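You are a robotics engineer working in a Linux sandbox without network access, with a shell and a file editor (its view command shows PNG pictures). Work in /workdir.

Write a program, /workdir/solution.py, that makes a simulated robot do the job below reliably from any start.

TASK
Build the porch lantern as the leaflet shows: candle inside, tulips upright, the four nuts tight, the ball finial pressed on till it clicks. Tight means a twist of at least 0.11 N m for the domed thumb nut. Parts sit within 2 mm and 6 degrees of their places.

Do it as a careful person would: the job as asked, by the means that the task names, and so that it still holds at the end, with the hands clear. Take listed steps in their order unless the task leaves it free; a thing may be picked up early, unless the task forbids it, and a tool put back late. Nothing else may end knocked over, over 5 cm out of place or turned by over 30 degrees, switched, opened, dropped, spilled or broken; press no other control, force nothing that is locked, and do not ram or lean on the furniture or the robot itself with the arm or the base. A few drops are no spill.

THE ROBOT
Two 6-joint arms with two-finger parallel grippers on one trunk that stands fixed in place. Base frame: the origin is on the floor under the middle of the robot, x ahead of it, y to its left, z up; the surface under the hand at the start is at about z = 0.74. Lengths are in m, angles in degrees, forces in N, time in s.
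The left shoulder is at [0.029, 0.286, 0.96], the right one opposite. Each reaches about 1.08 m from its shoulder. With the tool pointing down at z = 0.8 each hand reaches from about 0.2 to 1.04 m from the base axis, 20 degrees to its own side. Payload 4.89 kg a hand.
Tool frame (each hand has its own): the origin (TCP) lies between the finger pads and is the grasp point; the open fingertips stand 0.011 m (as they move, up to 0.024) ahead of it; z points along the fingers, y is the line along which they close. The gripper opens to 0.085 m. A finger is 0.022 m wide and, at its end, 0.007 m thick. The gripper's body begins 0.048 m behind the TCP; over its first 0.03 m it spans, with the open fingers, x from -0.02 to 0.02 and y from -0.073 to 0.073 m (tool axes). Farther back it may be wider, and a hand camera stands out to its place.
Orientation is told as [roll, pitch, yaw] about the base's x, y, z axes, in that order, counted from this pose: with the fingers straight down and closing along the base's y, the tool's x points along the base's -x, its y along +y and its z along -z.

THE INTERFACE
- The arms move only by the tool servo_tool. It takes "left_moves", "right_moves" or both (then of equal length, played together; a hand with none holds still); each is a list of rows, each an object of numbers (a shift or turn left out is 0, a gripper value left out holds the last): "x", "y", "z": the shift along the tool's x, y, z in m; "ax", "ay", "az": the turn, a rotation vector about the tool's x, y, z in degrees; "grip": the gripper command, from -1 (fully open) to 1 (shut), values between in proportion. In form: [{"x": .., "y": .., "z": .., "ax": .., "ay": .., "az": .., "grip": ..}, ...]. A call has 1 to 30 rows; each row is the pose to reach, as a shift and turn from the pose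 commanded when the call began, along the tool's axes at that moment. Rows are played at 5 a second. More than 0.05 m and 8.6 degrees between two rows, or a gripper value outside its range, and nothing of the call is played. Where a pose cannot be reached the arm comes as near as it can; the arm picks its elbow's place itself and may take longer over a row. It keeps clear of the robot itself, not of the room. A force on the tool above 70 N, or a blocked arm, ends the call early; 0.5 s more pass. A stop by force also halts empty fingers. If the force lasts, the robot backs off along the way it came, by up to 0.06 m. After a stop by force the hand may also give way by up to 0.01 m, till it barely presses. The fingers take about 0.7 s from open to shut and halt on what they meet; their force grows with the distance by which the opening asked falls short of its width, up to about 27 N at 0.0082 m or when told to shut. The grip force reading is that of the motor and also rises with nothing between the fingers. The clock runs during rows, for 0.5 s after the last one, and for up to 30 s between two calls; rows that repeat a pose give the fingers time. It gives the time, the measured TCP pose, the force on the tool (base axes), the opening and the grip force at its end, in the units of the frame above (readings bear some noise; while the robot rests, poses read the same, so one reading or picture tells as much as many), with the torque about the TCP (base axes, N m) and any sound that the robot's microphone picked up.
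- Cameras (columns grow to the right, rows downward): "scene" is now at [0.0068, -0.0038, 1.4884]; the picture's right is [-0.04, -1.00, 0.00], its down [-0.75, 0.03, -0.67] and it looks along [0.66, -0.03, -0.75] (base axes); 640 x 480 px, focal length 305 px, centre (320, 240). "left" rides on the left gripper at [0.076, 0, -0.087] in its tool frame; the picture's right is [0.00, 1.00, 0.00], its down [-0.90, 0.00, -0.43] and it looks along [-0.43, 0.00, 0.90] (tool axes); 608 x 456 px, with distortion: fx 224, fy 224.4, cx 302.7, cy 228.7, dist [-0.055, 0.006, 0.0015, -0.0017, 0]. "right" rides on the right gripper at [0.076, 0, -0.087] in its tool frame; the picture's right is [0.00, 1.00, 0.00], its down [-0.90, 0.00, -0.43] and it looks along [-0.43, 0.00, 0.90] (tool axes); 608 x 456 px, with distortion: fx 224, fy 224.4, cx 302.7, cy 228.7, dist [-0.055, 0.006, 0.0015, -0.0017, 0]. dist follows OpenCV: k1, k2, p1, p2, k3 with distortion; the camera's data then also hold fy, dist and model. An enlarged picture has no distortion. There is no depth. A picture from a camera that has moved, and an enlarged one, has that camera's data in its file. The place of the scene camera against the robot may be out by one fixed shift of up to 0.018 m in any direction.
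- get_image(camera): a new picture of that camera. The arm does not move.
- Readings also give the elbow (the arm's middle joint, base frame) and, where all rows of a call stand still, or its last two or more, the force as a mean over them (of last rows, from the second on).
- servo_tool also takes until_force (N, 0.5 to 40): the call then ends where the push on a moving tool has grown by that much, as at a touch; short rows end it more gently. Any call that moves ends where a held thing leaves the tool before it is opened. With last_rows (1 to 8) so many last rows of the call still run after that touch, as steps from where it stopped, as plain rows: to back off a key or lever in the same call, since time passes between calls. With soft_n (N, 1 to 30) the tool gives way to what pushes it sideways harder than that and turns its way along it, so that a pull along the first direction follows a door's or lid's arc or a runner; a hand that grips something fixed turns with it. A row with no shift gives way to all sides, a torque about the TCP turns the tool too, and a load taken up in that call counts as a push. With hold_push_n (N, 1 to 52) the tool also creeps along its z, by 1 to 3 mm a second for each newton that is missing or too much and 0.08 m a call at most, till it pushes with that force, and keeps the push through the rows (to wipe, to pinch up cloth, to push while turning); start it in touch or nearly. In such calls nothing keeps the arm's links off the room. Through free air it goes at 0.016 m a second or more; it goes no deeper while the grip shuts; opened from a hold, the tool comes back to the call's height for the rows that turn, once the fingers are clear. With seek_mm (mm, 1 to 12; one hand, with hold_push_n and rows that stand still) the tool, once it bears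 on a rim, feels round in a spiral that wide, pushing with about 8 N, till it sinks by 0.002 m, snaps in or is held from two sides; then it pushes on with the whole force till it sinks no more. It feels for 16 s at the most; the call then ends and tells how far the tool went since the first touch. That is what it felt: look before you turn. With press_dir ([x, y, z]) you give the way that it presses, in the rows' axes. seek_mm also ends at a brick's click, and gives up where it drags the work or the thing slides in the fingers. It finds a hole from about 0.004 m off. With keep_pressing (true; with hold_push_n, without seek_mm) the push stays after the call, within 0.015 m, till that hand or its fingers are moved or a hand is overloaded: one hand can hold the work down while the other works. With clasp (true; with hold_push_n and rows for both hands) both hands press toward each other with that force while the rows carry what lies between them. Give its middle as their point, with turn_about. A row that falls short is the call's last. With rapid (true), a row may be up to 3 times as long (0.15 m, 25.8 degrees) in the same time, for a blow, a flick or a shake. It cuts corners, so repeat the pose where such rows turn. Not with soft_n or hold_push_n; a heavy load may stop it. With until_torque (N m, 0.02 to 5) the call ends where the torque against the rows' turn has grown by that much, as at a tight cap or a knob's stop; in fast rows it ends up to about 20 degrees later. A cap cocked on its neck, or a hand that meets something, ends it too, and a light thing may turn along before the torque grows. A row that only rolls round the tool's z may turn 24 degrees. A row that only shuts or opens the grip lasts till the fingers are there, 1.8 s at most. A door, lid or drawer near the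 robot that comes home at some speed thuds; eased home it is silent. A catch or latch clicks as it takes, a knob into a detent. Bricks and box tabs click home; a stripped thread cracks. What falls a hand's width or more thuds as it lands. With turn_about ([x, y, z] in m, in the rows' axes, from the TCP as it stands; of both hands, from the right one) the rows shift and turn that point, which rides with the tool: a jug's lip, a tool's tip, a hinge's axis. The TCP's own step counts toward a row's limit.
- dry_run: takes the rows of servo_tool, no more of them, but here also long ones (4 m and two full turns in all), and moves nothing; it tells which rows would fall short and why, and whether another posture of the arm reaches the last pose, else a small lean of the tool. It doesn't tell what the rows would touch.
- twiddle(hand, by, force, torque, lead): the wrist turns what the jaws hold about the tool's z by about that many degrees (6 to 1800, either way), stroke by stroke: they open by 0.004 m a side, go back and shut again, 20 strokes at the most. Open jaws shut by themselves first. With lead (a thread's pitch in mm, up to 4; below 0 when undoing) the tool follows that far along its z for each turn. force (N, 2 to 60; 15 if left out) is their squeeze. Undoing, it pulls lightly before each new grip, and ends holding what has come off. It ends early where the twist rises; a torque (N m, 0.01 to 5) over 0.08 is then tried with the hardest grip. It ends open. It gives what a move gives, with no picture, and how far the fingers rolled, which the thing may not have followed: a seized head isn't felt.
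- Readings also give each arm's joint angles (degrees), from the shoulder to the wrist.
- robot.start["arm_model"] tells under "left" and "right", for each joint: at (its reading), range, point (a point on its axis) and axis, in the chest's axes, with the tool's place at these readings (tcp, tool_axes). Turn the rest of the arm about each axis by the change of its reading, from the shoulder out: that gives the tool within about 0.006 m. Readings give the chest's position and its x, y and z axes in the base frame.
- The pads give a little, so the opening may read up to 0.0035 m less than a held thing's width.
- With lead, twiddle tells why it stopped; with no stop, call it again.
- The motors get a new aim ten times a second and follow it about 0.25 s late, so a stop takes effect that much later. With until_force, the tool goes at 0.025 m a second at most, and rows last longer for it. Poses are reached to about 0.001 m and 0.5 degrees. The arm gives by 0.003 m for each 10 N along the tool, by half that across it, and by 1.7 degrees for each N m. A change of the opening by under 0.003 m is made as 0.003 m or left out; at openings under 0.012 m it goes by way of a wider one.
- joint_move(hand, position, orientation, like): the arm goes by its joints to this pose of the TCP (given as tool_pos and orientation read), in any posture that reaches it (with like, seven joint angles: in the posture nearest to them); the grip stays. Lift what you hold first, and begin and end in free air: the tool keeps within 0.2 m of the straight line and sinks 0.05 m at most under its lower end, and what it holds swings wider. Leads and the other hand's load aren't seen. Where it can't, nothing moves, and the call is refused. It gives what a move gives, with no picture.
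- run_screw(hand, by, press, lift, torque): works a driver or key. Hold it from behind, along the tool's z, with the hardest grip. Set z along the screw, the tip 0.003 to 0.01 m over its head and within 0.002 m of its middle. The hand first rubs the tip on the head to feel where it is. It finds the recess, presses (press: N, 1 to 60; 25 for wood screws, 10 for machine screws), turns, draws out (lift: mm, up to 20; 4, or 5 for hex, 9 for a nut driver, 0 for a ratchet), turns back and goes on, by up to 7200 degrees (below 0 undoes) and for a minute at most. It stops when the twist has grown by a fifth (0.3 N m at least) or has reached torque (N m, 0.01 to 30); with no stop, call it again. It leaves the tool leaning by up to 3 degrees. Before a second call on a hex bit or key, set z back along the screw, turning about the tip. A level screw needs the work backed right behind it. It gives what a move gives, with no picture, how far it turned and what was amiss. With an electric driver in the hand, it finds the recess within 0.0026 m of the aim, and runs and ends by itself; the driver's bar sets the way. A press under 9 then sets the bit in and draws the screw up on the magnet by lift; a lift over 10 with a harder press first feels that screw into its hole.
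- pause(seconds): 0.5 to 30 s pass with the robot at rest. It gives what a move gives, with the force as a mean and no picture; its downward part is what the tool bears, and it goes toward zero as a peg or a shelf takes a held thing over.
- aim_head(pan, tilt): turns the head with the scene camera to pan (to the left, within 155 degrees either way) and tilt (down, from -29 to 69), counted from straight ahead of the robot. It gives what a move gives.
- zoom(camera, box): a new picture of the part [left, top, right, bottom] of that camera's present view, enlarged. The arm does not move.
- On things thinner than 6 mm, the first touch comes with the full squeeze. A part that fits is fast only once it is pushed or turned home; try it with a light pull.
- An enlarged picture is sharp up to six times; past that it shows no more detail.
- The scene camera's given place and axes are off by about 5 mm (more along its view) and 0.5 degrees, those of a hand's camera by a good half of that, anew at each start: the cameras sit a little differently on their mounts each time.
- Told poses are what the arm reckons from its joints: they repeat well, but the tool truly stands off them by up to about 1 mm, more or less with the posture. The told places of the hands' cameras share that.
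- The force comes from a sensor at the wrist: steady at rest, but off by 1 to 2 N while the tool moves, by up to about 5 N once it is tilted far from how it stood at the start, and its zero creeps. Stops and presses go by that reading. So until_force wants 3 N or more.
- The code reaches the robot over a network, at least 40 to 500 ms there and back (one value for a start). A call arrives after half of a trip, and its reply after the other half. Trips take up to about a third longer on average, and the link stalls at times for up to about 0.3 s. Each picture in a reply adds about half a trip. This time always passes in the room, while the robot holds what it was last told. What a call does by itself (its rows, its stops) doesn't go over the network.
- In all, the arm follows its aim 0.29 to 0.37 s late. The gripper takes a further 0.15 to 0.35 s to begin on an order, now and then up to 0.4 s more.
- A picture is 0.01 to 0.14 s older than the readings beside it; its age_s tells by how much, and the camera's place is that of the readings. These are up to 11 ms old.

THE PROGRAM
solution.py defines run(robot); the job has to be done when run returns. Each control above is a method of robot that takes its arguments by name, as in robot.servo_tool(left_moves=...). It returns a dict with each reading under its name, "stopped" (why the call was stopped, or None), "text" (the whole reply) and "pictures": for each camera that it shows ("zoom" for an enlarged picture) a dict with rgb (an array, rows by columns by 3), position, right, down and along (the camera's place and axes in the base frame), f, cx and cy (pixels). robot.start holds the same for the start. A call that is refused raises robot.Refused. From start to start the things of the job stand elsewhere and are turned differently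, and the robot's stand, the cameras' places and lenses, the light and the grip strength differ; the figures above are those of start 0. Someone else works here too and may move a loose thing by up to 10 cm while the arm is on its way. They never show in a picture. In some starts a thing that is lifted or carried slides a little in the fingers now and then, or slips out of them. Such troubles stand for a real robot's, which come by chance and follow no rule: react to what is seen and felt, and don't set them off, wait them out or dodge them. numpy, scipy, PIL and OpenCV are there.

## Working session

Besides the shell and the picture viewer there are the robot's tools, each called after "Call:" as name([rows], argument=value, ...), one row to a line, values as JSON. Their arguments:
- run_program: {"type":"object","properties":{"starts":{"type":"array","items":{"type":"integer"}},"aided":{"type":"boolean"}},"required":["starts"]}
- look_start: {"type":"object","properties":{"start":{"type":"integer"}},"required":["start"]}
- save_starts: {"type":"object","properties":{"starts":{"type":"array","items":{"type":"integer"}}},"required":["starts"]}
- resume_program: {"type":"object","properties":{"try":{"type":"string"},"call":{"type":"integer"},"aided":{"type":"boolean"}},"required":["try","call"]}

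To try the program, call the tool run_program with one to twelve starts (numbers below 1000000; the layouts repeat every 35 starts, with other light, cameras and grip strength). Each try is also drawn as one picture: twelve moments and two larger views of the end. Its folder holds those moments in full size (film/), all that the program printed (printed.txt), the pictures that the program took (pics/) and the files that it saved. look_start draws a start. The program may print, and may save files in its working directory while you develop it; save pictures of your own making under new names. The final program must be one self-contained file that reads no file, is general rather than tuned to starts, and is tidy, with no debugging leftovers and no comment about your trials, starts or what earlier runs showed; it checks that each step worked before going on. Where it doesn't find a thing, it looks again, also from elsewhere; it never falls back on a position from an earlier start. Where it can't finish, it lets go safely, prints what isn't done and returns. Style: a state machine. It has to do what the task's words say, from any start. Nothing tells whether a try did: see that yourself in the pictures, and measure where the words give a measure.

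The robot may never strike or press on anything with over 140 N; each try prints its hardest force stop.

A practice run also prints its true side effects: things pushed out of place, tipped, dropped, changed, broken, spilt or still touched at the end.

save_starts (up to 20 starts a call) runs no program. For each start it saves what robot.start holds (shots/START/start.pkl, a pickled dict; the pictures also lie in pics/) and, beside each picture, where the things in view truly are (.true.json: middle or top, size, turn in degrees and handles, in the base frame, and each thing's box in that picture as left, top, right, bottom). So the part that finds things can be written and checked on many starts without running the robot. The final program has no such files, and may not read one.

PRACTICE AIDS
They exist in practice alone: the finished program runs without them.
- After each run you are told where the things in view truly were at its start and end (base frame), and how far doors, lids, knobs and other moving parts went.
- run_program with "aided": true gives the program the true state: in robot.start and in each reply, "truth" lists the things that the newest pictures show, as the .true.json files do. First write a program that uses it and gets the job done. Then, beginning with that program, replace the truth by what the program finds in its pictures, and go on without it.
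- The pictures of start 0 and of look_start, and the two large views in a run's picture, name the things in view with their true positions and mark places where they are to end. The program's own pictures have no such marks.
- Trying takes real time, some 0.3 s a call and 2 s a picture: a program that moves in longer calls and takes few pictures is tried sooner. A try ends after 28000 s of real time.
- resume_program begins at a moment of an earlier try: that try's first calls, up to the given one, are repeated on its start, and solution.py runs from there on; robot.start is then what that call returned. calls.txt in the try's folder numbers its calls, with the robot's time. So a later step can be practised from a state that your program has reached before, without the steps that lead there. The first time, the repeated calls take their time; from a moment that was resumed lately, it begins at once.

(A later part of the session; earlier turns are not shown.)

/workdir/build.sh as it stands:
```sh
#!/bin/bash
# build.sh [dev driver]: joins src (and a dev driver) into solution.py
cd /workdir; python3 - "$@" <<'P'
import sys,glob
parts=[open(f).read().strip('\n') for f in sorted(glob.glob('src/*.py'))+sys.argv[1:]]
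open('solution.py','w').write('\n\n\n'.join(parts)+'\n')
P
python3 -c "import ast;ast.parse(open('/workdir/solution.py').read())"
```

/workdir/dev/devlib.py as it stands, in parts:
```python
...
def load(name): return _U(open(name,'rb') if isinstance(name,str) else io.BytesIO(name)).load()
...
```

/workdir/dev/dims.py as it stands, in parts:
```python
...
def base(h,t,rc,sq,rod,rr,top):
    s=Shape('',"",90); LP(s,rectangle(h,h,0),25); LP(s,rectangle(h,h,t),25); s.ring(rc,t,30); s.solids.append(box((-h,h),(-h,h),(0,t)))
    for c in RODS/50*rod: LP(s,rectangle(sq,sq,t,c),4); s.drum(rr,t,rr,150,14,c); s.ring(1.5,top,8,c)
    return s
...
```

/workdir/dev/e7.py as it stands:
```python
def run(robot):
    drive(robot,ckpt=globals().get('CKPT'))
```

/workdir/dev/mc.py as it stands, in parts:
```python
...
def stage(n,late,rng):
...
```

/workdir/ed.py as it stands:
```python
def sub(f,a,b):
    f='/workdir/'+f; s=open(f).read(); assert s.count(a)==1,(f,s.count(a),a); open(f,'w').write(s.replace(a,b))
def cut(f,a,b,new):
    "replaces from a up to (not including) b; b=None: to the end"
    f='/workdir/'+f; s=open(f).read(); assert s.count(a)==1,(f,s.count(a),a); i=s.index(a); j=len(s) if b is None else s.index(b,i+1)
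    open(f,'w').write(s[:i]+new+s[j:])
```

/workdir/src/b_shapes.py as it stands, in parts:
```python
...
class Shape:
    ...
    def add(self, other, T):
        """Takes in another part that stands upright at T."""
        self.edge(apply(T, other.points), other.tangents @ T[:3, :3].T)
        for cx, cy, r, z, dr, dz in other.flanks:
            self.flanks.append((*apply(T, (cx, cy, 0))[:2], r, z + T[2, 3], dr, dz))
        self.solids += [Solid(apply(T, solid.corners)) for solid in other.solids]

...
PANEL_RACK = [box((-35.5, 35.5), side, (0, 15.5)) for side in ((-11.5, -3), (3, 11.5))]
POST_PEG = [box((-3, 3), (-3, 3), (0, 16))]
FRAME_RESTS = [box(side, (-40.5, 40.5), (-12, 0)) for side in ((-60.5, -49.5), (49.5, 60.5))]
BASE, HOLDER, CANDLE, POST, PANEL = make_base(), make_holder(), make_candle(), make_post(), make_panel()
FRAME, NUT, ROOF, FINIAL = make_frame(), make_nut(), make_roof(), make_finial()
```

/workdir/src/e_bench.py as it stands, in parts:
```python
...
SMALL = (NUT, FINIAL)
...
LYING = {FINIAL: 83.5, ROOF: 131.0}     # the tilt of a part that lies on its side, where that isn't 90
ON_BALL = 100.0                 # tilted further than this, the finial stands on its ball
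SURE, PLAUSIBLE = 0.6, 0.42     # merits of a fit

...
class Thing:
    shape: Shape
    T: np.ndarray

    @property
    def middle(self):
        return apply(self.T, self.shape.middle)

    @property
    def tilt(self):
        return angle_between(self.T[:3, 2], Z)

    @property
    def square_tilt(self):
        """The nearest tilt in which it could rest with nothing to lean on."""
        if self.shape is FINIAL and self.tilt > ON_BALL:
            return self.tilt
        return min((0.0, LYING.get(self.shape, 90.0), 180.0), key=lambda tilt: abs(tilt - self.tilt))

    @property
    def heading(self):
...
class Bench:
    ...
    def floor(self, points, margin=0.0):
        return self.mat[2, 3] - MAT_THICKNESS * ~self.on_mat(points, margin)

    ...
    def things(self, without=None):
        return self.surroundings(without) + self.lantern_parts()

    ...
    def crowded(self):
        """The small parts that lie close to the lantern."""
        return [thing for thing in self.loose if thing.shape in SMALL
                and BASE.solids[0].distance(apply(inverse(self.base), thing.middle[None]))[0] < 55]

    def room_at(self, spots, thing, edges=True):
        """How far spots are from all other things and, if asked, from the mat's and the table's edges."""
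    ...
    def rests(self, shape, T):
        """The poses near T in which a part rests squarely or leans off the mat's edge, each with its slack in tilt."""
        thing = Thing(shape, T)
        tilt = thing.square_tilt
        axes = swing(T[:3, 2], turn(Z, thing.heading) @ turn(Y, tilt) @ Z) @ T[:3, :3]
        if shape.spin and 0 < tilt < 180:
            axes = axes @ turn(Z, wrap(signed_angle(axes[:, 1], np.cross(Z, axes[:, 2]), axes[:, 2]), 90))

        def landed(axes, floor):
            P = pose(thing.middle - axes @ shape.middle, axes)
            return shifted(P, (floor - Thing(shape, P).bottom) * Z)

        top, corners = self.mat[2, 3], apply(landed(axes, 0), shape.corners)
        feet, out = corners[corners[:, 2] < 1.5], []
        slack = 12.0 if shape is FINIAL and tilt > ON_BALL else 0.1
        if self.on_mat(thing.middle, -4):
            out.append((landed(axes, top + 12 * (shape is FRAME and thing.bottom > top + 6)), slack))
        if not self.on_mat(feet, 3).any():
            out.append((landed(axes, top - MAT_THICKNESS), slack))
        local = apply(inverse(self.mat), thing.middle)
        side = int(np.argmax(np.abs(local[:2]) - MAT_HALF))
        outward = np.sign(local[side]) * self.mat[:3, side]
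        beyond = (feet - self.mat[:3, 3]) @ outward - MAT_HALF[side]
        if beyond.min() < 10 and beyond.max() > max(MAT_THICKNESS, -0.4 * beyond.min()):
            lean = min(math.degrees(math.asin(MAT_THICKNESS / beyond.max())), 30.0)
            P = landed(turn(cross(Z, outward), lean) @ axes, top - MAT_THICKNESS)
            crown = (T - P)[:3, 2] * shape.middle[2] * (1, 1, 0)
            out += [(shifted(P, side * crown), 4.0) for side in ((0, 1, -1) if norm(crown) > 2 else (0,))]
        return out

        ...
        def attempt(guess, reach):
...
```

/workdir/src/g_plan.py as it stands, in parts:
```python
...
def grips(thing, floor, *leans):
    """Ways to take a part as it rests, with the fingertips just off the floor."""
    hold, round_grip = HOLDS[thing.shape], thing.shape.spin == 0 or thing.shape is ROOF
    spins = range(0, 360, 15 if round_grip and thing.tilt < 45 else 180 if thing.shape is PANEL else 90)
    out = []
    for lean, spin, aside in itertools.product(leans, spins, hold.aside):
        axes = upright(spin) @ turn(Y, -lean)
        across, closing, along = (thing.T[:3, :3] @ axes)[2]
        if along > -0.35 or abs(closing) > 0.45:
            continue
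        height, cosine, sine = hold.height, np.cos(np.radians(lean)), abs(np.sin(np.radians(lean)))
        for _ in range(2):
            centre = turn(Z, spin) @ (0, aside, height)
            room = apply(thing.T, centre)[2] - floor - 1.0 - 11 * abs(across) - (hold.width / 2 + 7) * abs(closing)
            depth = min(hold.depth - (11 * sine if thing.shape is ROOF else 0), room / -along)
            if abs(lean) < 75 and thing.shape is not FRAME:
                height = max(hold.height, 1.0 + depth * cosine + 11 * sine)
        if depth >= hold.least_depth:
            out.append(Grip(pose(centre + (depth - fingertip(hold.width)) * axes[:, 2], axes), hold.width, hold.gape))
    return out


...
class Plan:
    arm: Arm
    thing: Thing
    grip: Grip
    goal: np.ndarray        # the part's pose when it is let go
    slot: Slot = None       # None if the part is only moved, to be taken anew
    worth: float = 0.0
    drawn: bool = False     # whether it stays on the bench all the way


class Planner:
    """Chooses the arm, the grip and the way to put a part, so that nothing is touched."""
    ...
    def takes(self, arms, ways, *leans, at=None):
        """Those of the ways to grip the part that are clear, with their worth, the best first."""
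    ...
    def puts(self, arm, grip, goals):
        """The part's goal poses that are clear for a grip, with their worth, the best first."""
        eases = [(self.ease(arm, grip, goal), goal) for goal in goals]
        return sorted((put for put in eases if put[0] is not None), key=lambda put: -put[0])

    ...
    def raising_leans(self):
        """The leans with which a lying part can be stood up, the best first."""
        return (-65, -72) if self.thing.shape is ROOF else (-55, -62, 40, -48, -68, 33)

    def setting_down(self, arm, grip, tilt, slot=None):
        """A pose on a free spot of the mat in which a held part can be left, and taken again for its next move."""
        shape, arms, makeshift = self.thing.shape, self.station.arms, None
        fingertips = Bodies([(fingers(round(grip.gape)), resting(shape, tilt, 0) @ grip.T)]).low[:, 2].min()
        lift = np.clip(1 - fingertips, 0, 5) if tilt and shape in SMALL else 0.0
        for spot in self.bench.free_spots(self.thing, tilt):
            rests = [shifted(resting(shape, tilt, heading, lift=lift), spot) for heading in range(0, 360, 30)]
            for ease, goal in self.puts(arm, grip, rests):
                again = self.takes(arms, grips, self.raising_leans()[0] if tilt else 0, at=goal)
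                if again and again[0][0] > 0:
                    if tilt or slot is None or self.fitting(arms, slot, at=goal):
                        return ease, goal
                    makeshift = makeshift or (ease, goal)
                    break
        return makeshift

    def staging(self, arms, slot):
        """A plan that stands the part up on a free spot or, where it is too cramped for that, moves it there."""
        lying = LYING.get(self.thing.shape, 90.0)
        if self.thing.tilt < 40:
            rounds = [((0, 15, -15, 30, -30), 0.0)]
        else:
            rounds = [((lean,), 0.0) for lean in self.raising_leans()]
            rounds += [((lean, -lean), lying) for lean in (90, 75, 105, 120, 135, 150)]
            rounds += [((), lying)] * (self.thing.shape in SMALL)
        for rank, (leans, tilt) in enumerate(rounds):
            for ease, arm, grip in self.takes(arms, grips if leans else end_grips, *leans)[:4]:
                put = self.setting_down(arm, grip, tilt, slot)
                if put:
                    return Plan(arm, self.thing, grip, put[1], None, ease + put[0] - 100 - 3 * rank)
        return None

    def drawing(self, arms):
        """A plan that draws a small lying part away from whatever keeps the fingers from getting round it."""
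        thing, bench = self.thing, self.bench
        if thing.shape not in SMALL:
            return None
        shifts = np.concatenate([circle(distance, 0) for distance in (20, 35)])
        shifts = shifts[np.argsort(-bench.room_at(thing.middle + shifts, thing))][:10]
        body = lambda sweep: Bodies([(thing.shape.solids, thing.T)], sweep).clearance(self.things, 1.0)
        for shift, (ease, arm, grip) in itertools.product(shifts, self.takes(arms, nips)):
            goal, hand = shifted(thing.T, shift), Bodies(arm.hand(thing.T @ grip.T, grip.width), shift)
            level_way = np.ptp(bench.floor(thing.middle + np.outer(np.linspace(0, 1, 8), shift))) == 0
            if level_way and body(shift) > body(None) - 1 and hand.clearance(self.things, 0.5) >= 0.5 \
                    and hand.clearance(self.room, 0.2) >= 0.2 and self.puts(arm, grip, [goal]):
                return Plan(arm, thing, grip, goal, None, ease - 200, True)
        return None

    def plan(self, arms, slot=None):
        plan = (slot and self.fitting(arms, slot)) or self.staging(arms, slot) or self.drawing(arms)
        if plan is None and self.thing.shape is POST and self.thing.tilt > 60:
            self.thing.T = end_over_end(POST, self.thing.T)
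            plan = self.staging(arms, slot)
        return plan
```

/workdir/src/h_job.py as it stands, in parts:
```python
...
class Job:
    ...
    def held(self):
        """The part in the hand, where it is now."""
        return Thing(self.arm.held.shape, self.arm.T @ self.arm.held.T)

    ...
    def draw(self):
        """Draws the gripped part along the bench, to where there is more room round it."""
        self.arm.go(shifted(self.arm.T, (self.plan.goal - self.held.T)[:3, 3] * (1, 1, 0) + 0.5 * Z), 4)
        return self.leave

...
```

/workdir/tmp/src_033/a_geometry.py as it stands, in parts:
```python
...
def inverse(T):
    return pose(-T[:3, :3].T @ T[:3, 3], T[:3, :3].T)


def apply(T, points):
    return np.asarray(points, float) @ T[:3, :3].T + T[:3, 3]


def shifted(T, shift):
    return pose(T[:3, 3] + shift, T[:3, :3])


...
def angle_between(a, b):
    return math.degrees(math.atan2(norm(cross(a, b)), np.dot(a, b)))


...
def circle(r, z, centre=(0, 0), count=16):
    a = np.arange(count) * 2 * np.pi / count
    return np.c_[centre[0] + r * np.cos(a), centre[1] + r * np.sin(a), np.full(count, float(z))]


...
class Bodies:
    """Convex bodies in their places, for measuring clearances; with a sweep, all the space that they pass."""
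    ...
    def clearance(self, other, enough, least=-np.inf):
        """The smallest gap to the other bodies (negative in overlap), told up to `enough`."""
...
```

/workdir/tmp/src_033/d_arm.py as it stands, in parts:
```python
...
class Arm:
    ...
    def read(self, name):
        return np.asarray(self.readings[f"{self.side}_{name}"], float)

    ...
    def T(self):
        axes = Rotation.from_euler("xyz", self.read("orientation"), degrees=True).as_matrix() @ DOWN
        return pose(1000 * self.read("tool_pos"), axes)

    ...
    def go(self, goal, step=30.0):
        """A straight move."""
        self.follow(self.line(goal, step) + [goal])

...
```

```bash
cd /workdir/dev; cat > w1.py <<'P'
import sys; A=sys.argv[1:]; sys.argv=['x','0','0']
exec(open('/workdir/dev/mc.py').read().split("if __name__=='__main__':\n    seed")[0])
res=pickle.load(open('/workdir/tmp/mc11.pkl','rb'))
for n,name,P,room,ok,ways in res:
    if ok or room<20 or Thing(FINIAL,P).tilt<100: continue
    job,slots=stage(n,True,np.random.default_rng(n)); b=job.bench; b.loose.remove(next(t for t in b.loose if t.shape is FINIAL)); th=b.add(FINIAL,P)
    pl=Planner(job.station,th); arms=job.station.arms
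    print(n,th.middle.round(),'tilt %.0f head %.0f room %.0f'%(th.tilt,th.heading,room))
    for lean in (90,105,120,135,150,165,180):
        g=grips(th,b.floor(th.middle),lean,-lean); t=pl.takes(arms,grips,lean,-lean)
        print('   ',lean,len(g),len(t),[bool(pl.setting_down(a,gr,83.5)) for _,a,gr in t[:3]],[round(angle_between((th.T@x.T)[:3,2],-Z)) for x in g])
P
OMP_NUM_THREADS=1 python3 w1.py 2>&1 | head -70
```

```text
19 [261. 388. 763.] tilt 156 head -153 room 21
    90 0 0 [] []
    105 0 0 [] []
    120 2 0 [] [36, 36]
    135 2 0 [] [21, 21]
    150 2 0 [] [6, 6]
    165 2 0 [] [9, 9]
    180 4 2 [False, False] [24, 24, 24, 24]
13 [ 541. -289.  764.] tilt 174 head -2 room 39
    90 0 0 [] []
    105 0 0 [] []
    120 0 0 [] []
    135 0 0 [] []
    150 4 3 [False, False, False] [24, 36, 36, 24]
    165 8 15 [False, False, False] [9, 16, 21, 16, 21, 16, 9, 16]
    180 8 20 [False, False, False] [6, 6, 6, 6, 6, 6, 6, 6]
7 [683. 129. 764.] tilt 174 head -64 room 22
    90 0 0 [] []
    105 0 0 [] []
    120 0 0 [] []
    135 0 0 [] []
    150 4 4 [False, False, False] [24, 36, 36, 24]
    165 8 2 [False, False] [9, 16, 21, 16, 21, 16, 9, 16]
    180 8 4 [False, False, False] [6, 6, 6, 6, 6, 6, 6, 6]
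34 [658. 179. 754.] tilt 131 head -78 room 24
    90 0 0 [] []
    105 2 0 [] [26, 26]
    120 2 0 [] [11, 11]
    135 2 0 [] [4, 4]
    150 2 0 [] [19, 19]
    165 2 0 [] [34, 34]
    180 0 0 [] []
13 [ 221. -403.  754.] tilt 141 head 71 room 60
    90 0 0 [] []
    105 0 0 [] []
    120 2 0 [] [21, 21]
    135 2 0 [] [6, 6]
    150 2 0 [] [9, 9]
    165 2 0 [] [24, 24]
    180 0 0 [] []
5 [811. 213. 764.] tilt 175 head -29 room 21
    90 0 0 [] []
    105 0 0 [] []
    120 0 0 [] []
    135 0 0 [] []
    150 4 2 [False, False] [25, 35, 35, 25]
    165 8 4 [False, False, False] [10, 16, 20, 16, 20, 16, 10, 16]
    180 8 4 [False, False, False] [5, 5, 5, 5, 5, 5, 5, 5]
10 [ 272. -401.  763.] tilt 150 head -167 room 60
    90 0 0 [] []
    105 0 0 [] []
    120 2 0 [] [30, 30]
    135 2 0 [] [15, 15]
    150 2 0 [] [0, 0]
    165 2 0 [] [15, 15]
    180 4 8 [False, False, False] [30, 30, 30, 30]
```

```bash
cd /workdir; python3 - <<'P'
from ed import *
f='src/e_bench.py'
sub(f,'''    @property
    def square_tilt(self):
        """The nearest tilt in which it could rest with nothing to lean on."""
        if self.shape is FINIAL and self.tilt > ON_BALL:
''','''    @property
    def on_ball(self):
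        return self.shape is FINIAL and self.tilt > 100

    @property
    def square_tilt(self):
        """The nearest tilt in which it could rest with nothing to lean on."""
        if self.on_ball:
''')
sub(f,'slack = 12.0 if shape is FINIAL and tilt > ON_BALL else 0.1','slack = 12.0 if thing.on_ball else 0.1')
sub(f,'ON_BALL = 100.0                 # tilted further than this, the finial stands on its ball\n','')
f='src/g_plan.py'
sub(f,'''    spins = range(0, 360, 15 if round_grip and thing.tilt < 45 else 180 if thing.shape is PANEL else 90)
''','''    any_side = thing.on_ball or (round_grip and thing.tilt < 45)
    spins = range(0, 360, 15 if any_side else 180 if thing.shape is PANEL else 90)
''')
sub(f,'''            rounds += [((lean, -lean), lying) for lean in (90, 75, 105, 120, 135, 150)]
''','''            rounds += [((lean, -lean), lying) for lean in (90, 75, 105, 120, 135)]
            rounds += [((lean, -lean), lean - 45) for lean in (150, 165, 180) if self.thing.on_ball]
''')
sub(f,'''                again = self.takes(arms, grips, self.raising_leans()[0] if tilt else 0, at=goal)
''','''                again = self.takes(arms, grips, next_lean, at=goal)
''')
sub(f,'''        lift = np.clip(1 - fingertips, 0, 5) if tilt and shape in SMALL else 0.0
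''','''        lift = np.clip(1 - fingertips, 0, 5) if tilt and shape in SMALL else 0.0
        next_lean = tilt if shape is FINIAL and tilt > 100 else self.raising_leans()[0] if tilt else 0
''')
P
grep -n ON_BALL src/* dev/*.py; cd dev; cat > w2.py <<'P'
import sys; A=sys.argv[1:]; sys.argv=['x','0','0']
exec(open('/workdir/dev/mc.py').read().split("if __name__=='__main__':\n    seed")[0])
for n,name,P,room,ok,ways in sum((pickle.load(open(f'/workdir/tmp/mc{k}.pkl','rb')) for k in A),[]):
    if ok: continue
    sh=_SH[name]
    job,slots=stage(n,sh not in (HOLDER,CANDLE),np.random.default_rng(n)); b=job.bench; b.loose.remove(next(t for t in b.loose if t.shape is sh)); th=b.add(sh,P)
    near=min(b.things(th),key=lambda x:Bodies([(sh.solids,P)]).clearance(Bodies([x]),100))[0]
    nm=next((k for k,v in (('rack',PANEL_RACK),('peg',POST_PEG),('rest',FRAME_RESTS),*((s.name,s.solids) for s in _SH.values())) if v is near),'?')
    d='%d %s %s rel.base %s tilt %.0f head %.0f room %.0f %s'%(n,name,apply(inverse(b.mat),th.middle)[:2].round(),(th.middle-b.base[:3,3])[:2].round(),th.tilt,th.heading,room,nm)
    cr=th in b.crowded()
    t=time.time(); ok,ways=attempt(job,th,slots[sh])
    if not ok and not cr: print(d,ways,'%.0fs'%(time.time()-t))
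P
OMP_NUM_THREADS=1 python3 w2.py 11 2>&1 | head -70
```

```text
31 finial [170. 143.] rel.base [130. 122.] tilt 84 head -68 room 11 leaflet ['draw', 'draw', 'draw', 'draw', 'draw'] 1s
17 finial [184. 212.] rel.base [142. 211.] tilt 84 head -5 room 13 leaflet [] 0s
5 finial [ 128. -354.] rel.base [  42. -352.] tilt 108 head -28 room 6 roof ['draw', 'draw', 'draw', 'tilt84', 'tilt0'] 2s
22 finial [  89. -209.] rel.base [ 130. -200.] tilt 138 head -140 room 3 rack [] 0s
14 finial [ -9. 138.] rel.base [ 51. 148.] tilt 136 head -171 room 6 peg [] 0s
4 finial [  60. -210.] rel.base [  -5. -192.] tilt 166 head -64 room 6 rack [] 1s
34 finial [163. 120.] rel.base [ 97. 117.] tilt 131 head -78 room 24 leaflet ['draw', 'draw', 'draw', 'draw', 'draw'] 2s
13 finial [-165. -356.] rel.base [-200. -352.] tilt 141 head 71 room 60 peg [] 0s
13 finial [154. 291.] rel.base [131. 289.] tilt 174 head 39 room 8 rest [] 1s
5 finial [112. 165.] rel.base [ 36. 167.] tilt 175 head -29 room 21 peg ['draw', 'draw', 'draw', 'draw', 'draw'] 7s
30 finial [-175.  215.] rel.base [-144.  226.] tilt 84 head -17 room 19 nut ['draw', 'draw', 'draw', 'draw', 'draw'] 1s
1 finial [  2. 302.] rel.base [-41. 325.] tilt 140 head -133 room 4 rest [] 0s
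```

```bash
cd /workdir; python3 - <<'P'
from ed import *
f='src/g_plan.py'
cut(f,'        shifts = np.concatenate([circle(distance, 0) for distance in (20, 35)])','    def plan(self, arms','''        shifts = np.concatenate([circle(distance, 0) for distance in (20, 35, 55)])
        shifts = shifts[np.argsort(-bench.room_at(thing.middle + shifts, thing))][:20]
        body = lambda sweep: Bodies([(thing.shape.solids, thing.T)], sweep).clearance(self.things, 1.0)
        for shift, (ease, arm, grip) in itertools.product(shifts, self.takes(arms, nips)):
            step = (bench.floor(thing.middle + shift) - bench.floor(thing.middle)) * Z
            goal = shifted(thing.T, shift + step)
            hand = Bodies(arm.hand(shifted(thing.T, step) @ grip.T, grip.width), shift)
            if step[2] >= 0 and body(shift) > body(None) - 1 and hand.clearance(self.things, 0.5) >= 0.5 \\
                    and hand.clearance(self.room, 0.2) >= 0.2 and self.puts(arm, grip, [goal]):
                return Plan(arm, thing, grip, goal, None, ease - 200, True)
        return None

''')
f='src/h_job.py'
sub(f,'''        self.arm.go(shifted(self.arm.T, (self.plan.goal - self.held.T)[:3, 3] * (1, 1, 0) + 0.5 * Z), 4)
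''','''        shift = (self.plan.goal - self.held.T)[:3, 3]
        self.arm.go(shifted(self.arm.T, (shift[2] + 1) * Z), 4)
        self.arm.go(shifted(self.arm.T, shift * (1, 1, 0)), 4)
''')
sub('src/g_plan.py','# whether it stays on the bench all the way','# whether it stays just over the bench all the way')
P
cd dev; OMP_NUM_THREADS=1 python3 w2.py 11 12 2>&1 | head -70
```

```text
17 finial [184. 212.] rel.base [142. 211.] tilt 84 head -5 room 13 leaflet [] 0s
22 finial [  89. -209.] rel.base [ 130. -200.] tilt 138 head -140 room 3 rack [] 0s
14 finial [ -9. 138.] rel.base [ 51. 148.] tilt 136 head -171 room 6 peg [] 0s
4 finial [  60. -210.] rel.base [  -5. -192.] tilt 166 head -64 room 6 rack [] 1s
13 finial [154. 291.] rel.base [131. 289.] tilt 174 head 39 room 8 rest [] 1s
5 finial [112. 165.] rel.base [ 36. 167.] tilt 175 head -29 room 21 peg ['draw', 'draw', 'draw', 'draw', 'draw'] 7s
1 finial [  2. 302.] rel.base [-41. 325.] tilt 140 head -133 room 4 rest [] 0s
21 nut [176. 125.] rel.base [ 86. 140.] tilt 90 head -46 room 10 leaflet [] 0s
28 nut [198. 202.] rel.base [157. 201.] tilt 90 head -169 room 4 leaflet [] 0s
23 nut [ 196. -383.] rel.base [ 230. -375.] tilt 90 head -36 room 10 roof [] 0s
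30 nut [ -10. -206.] rel.base [  13. -198.] tilt 90 head -165 room 4 rack [] 0s
9 nut [195.  47.] rel.base [155.  47.] tilt 90 head 61 room 8 leaflet [] 0s
4 nut [175. 121.] rel.base [110. 139.] tilt 90 head -44 room 12 leaflet ['draw', 'draw', 'draw', 'draw', 'draw'] 1s
25 nut [-170.  226.] rel.base [-201.  242.] tilt 90 head -101 room 12 nut [] 0s
18 nut [186.  76.] rel.base [116.  65.] tilt 90 head 48 room 10 leaflet [] 0s
6 nut [154. 307.] rel.base [114. 307.] tilt 90 head 39 room 5 rest [] 0s
15 nut [190. 219.] rel.base [176. 244.] tilt 90 head 120 room 6 nut [] 0s
11 nut [-16. 191.] rel.base [-40. 204.] tilt 90 head 25 room 7 peg [] 0s
2 nut [108. 310.] rel.base [165. 320.] tilt 90 head 54 room 7 rest [] 0s
18 nut [177. 132.] rel.base [108. 120.] tilt 90 head 65 room 7 leaflet [] 0s
23 nut [-179.  367.] rel.base [-145.  374.] tilt 90 head -131 room 25 nut [] 0s
```

```bash
cd /workdir/dev; (OMP_NUM_THREADS=1 timeout 500 python3 fake.py 5 25 29 13 17 > ../tmp/f1.txt 2>&1 &  OMP_NUM_THREADS=1 timeout 500 python3 fake.py 31 10 19 34 2 > ../tmp/f2.txt 2>&1; wait); cat ../tmp/f1.txt ../tmp/f2.txt; cd ..; cat dev/devlib.py | head -90
```

```text
5 | 0 | base | [775.  46. -76.] | rows | 3909 | grasps | 24 | 35s | # the lantern is built
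25 | 0 | base | [476.  94. -80.] | rows | 4042 | grasps | 25 | 42s | # the lantern is built
29 | 0 | base | [ 381.    6. -100.] | rows | 4187 | grasps | 25 | 37s |  [447] leave holder left | # the lantern is built
13 | 0 | base | [ 421.  -51. -114.] | rows | 3906 | grasps | 24 | 35s | # the lantern is built
17 | 0 | base | [635. -29. -90.] | rows | 4034 | grasps | 25 | 41s | # the lantern is built
31 | 0 | base | [732.  -5. 177.] | rows | 4065 | grasps | 24 | 33s | # the lantern is built
10 | 0 | base | [412. -35. -14.] | rows | 3957 | grasps | 24 | 35s | # the lantern is built
19 | 0 | base | [410.  65.  90.] | rows | 3956 | grasps | 24 | 37s |  [484] leave holder right | # the lantern is built
34 | 0 | base | [561.  62. -21.] | rows | 4043 | grasps | 26 | 36s | # the lantern is built
2 | 0 | base | [388. -53. -19.] | rows | 4427 | grasps | 28 | 43s |  [432] leave holder left | # the lantern is built
import warnings; warnings.simplefilter('ignore')
import pickle,time as _time,copyreg,io,base64,zlib,traceback
_SH={s.name:s for s in (BASE,HOLDER,CANDLE,POST,PANEL,FRAME,NUT,ROOF,FINIAL,MAT,LEAFLET)}
class _P(pickle.Pickler):
    def persistent_id(self,o):
        if isinstance(o,Shape) and _SH.get(o.name) is o: return ('shape',o.name)
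        if isinstance(o,list) and o and isinstance(o[0],Solid):
            for k,v in STANDS.items():
                if v is o: return ('stand',k.name)
        if o is _ROBOT[0] and o is not None: return ('robot',)
        if isinstance(o,type) and globals().get(o.__name__) is o: return ('cls',o.__name__)
        if isinstance(o,View): return ('view',{k:(v if k!='cache' else {}) for k,v in o.__dict__.items()})
        if isinstance(o,np.ndarray) and o.dtype==np.uint8 and o.ndim==3: return ('img',cv2.imencode('.jpg',o,[1,98,cv2.IMWRITE_JPEG_SAMPLING_FACTOR,cv2.IMWRITE_JPEG_SAMPLING_FACTOR_444])[1].tobytes() if _KEEP[0] else o.shape)
class _U(pickle.Unpickler):
    def persistent_load(self,p):
        if p[0]=='shape': return _SH[p[1]]
        if p[0]=='stand': return STANDS[_SH[p[1]]]
        if p[0]=='robot': return _ROBOT[0]
        if p[0]=='cls': return globals()[p[1]]
        if p[0]=='img': return cv2.imdecode(np.frombuffer(p[1],np.uint8),1) if isinstance(p[1],bytes) else np.zeros(p[1],np.uint8)
        if p[0]=='view':
            v=View.__new__(View); v.cast=np.zeros(3,np.float32); v.__dict__.update(p[1]); return v
_ROBOT=[None]; _KEEP=[True]
def dump(o,name,images=True):
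    _KEEP[0]=images
    with open(name,'wb') as f: _P(f).dump(o)
def load(name): return _U(open(name,'rb') if isinstance(name,str) else io.BytesIO(name)).load()
def desc(T): return np.r_[T[:3,3],Rotation.from_matrix(T[:3,:3]).as_euler('xyz',degrees=True)].round(2)
np.set_printoptions(precision=2,suppress=True,linewidth=200)
_LOG=[]
def note(*a,lead='  .'):
    text=' '.join([lead]+[str(round(float(x),2) if isinstance(x,float) else (tuple(round(float(v),2) for v in x) if isinstance(x,tuple) else x)) for x in a])
    if _ROBOT[0] is None: print(text); return
    with open('log.txt','a') as f: f.write(text+'\n')
def log(text):
    note(text,lead='#')
    if _ROBOT[0] is not None and not text.startswith(('found','fitted','the nut stands')): print(text[:150])
_N=[0]; _KEPT=[]
def keep(views,items,others=()):
    if _ROBOT[0] is None: return
    for v in views:
        im=v.rgb[:,:,::-1].copy()
        for sh,T in items:
            for p in outline(v,sh,T,others)[1]: cv2.circle(im,(int(round(p[0]*16)),int(round(p[1]*16))),12,(255,0,255),-1,cv2.LINE_AA,4)
        cv2.imwrite(f'k{_N[0]:03d}_{items[0][0].name}.jpg',im); dump((v,items,others),f'k{_N[0]:03d}.pkl'); _N[0]+=1
class Counting:
    def __init__(s,r): s.r=r; s.start=r.start; s.Refused=r.Refused; s.n=0; s.last={}
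    def __getattr__(s,name):
        f=getattr(s.r,name)
        def g(**k):
            s.n+=1; out=f(**k); s.last=out
            extra={k:v for k,v in out.items() if not k.startswith(('left','right','chest','head','text','truth','pictures','time','stopped','fingers rolled','strokes')) and 'times' not in k}
            if extra: note('EXTRA',name,extra)
            return out
        return g
def drive(robot,until=None,ckpt=None,patch=None):
    robot=Counting(robot); _ROBOT[0]=robot
    if ckpt:
        job,name,robot.n,_N[0]=load(zlib.decompress(base64.b64decode(ckpt))); state=getattr(job,name)
        if patch: patch(job)
    else: job=Job(robot); state=job.survey
    while state:
        note(f'[{robot.n} t={job.station.readings["time"]:.0f} k{_N[0]}] {state.__name__}',job.slot.shape.name if job.slot else '',job.plan.arm.side if job.plan else '',lead='')
        if state.__name__ in('choose','align','insert','tighten','run_down','press','set_down','recover'): 
            job.station.readings.pop('pictures',None); job.station.readings.pop('truth',None)
            dump((job,state.__name__,robot.n,_N[0]),f'ck{robot.n:04d}_{state.__name__}.pkl',False)
        if until and until(job,state): break
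        try: state=job.advance(state) if hasattr(job,'advance') else state()
        except Trouble as e: log(f'TROUBLE {e}'); break
    return job
def revive(robot):
    robot=Counting(robot); _ROBOT[0]=robot
    job,name,robot.n,_N[0]=load(zlib.decompress(base64.b64decode(CKPT))); return job
```

```bash
cd /workdir; ./build.sh dev/devlib.py dev/e7.py; df -h /workdir | tail -1; du -sh runs
```

```text
/dev/vda        252G  9.2G   73G  12% /
7.6G	runs
```

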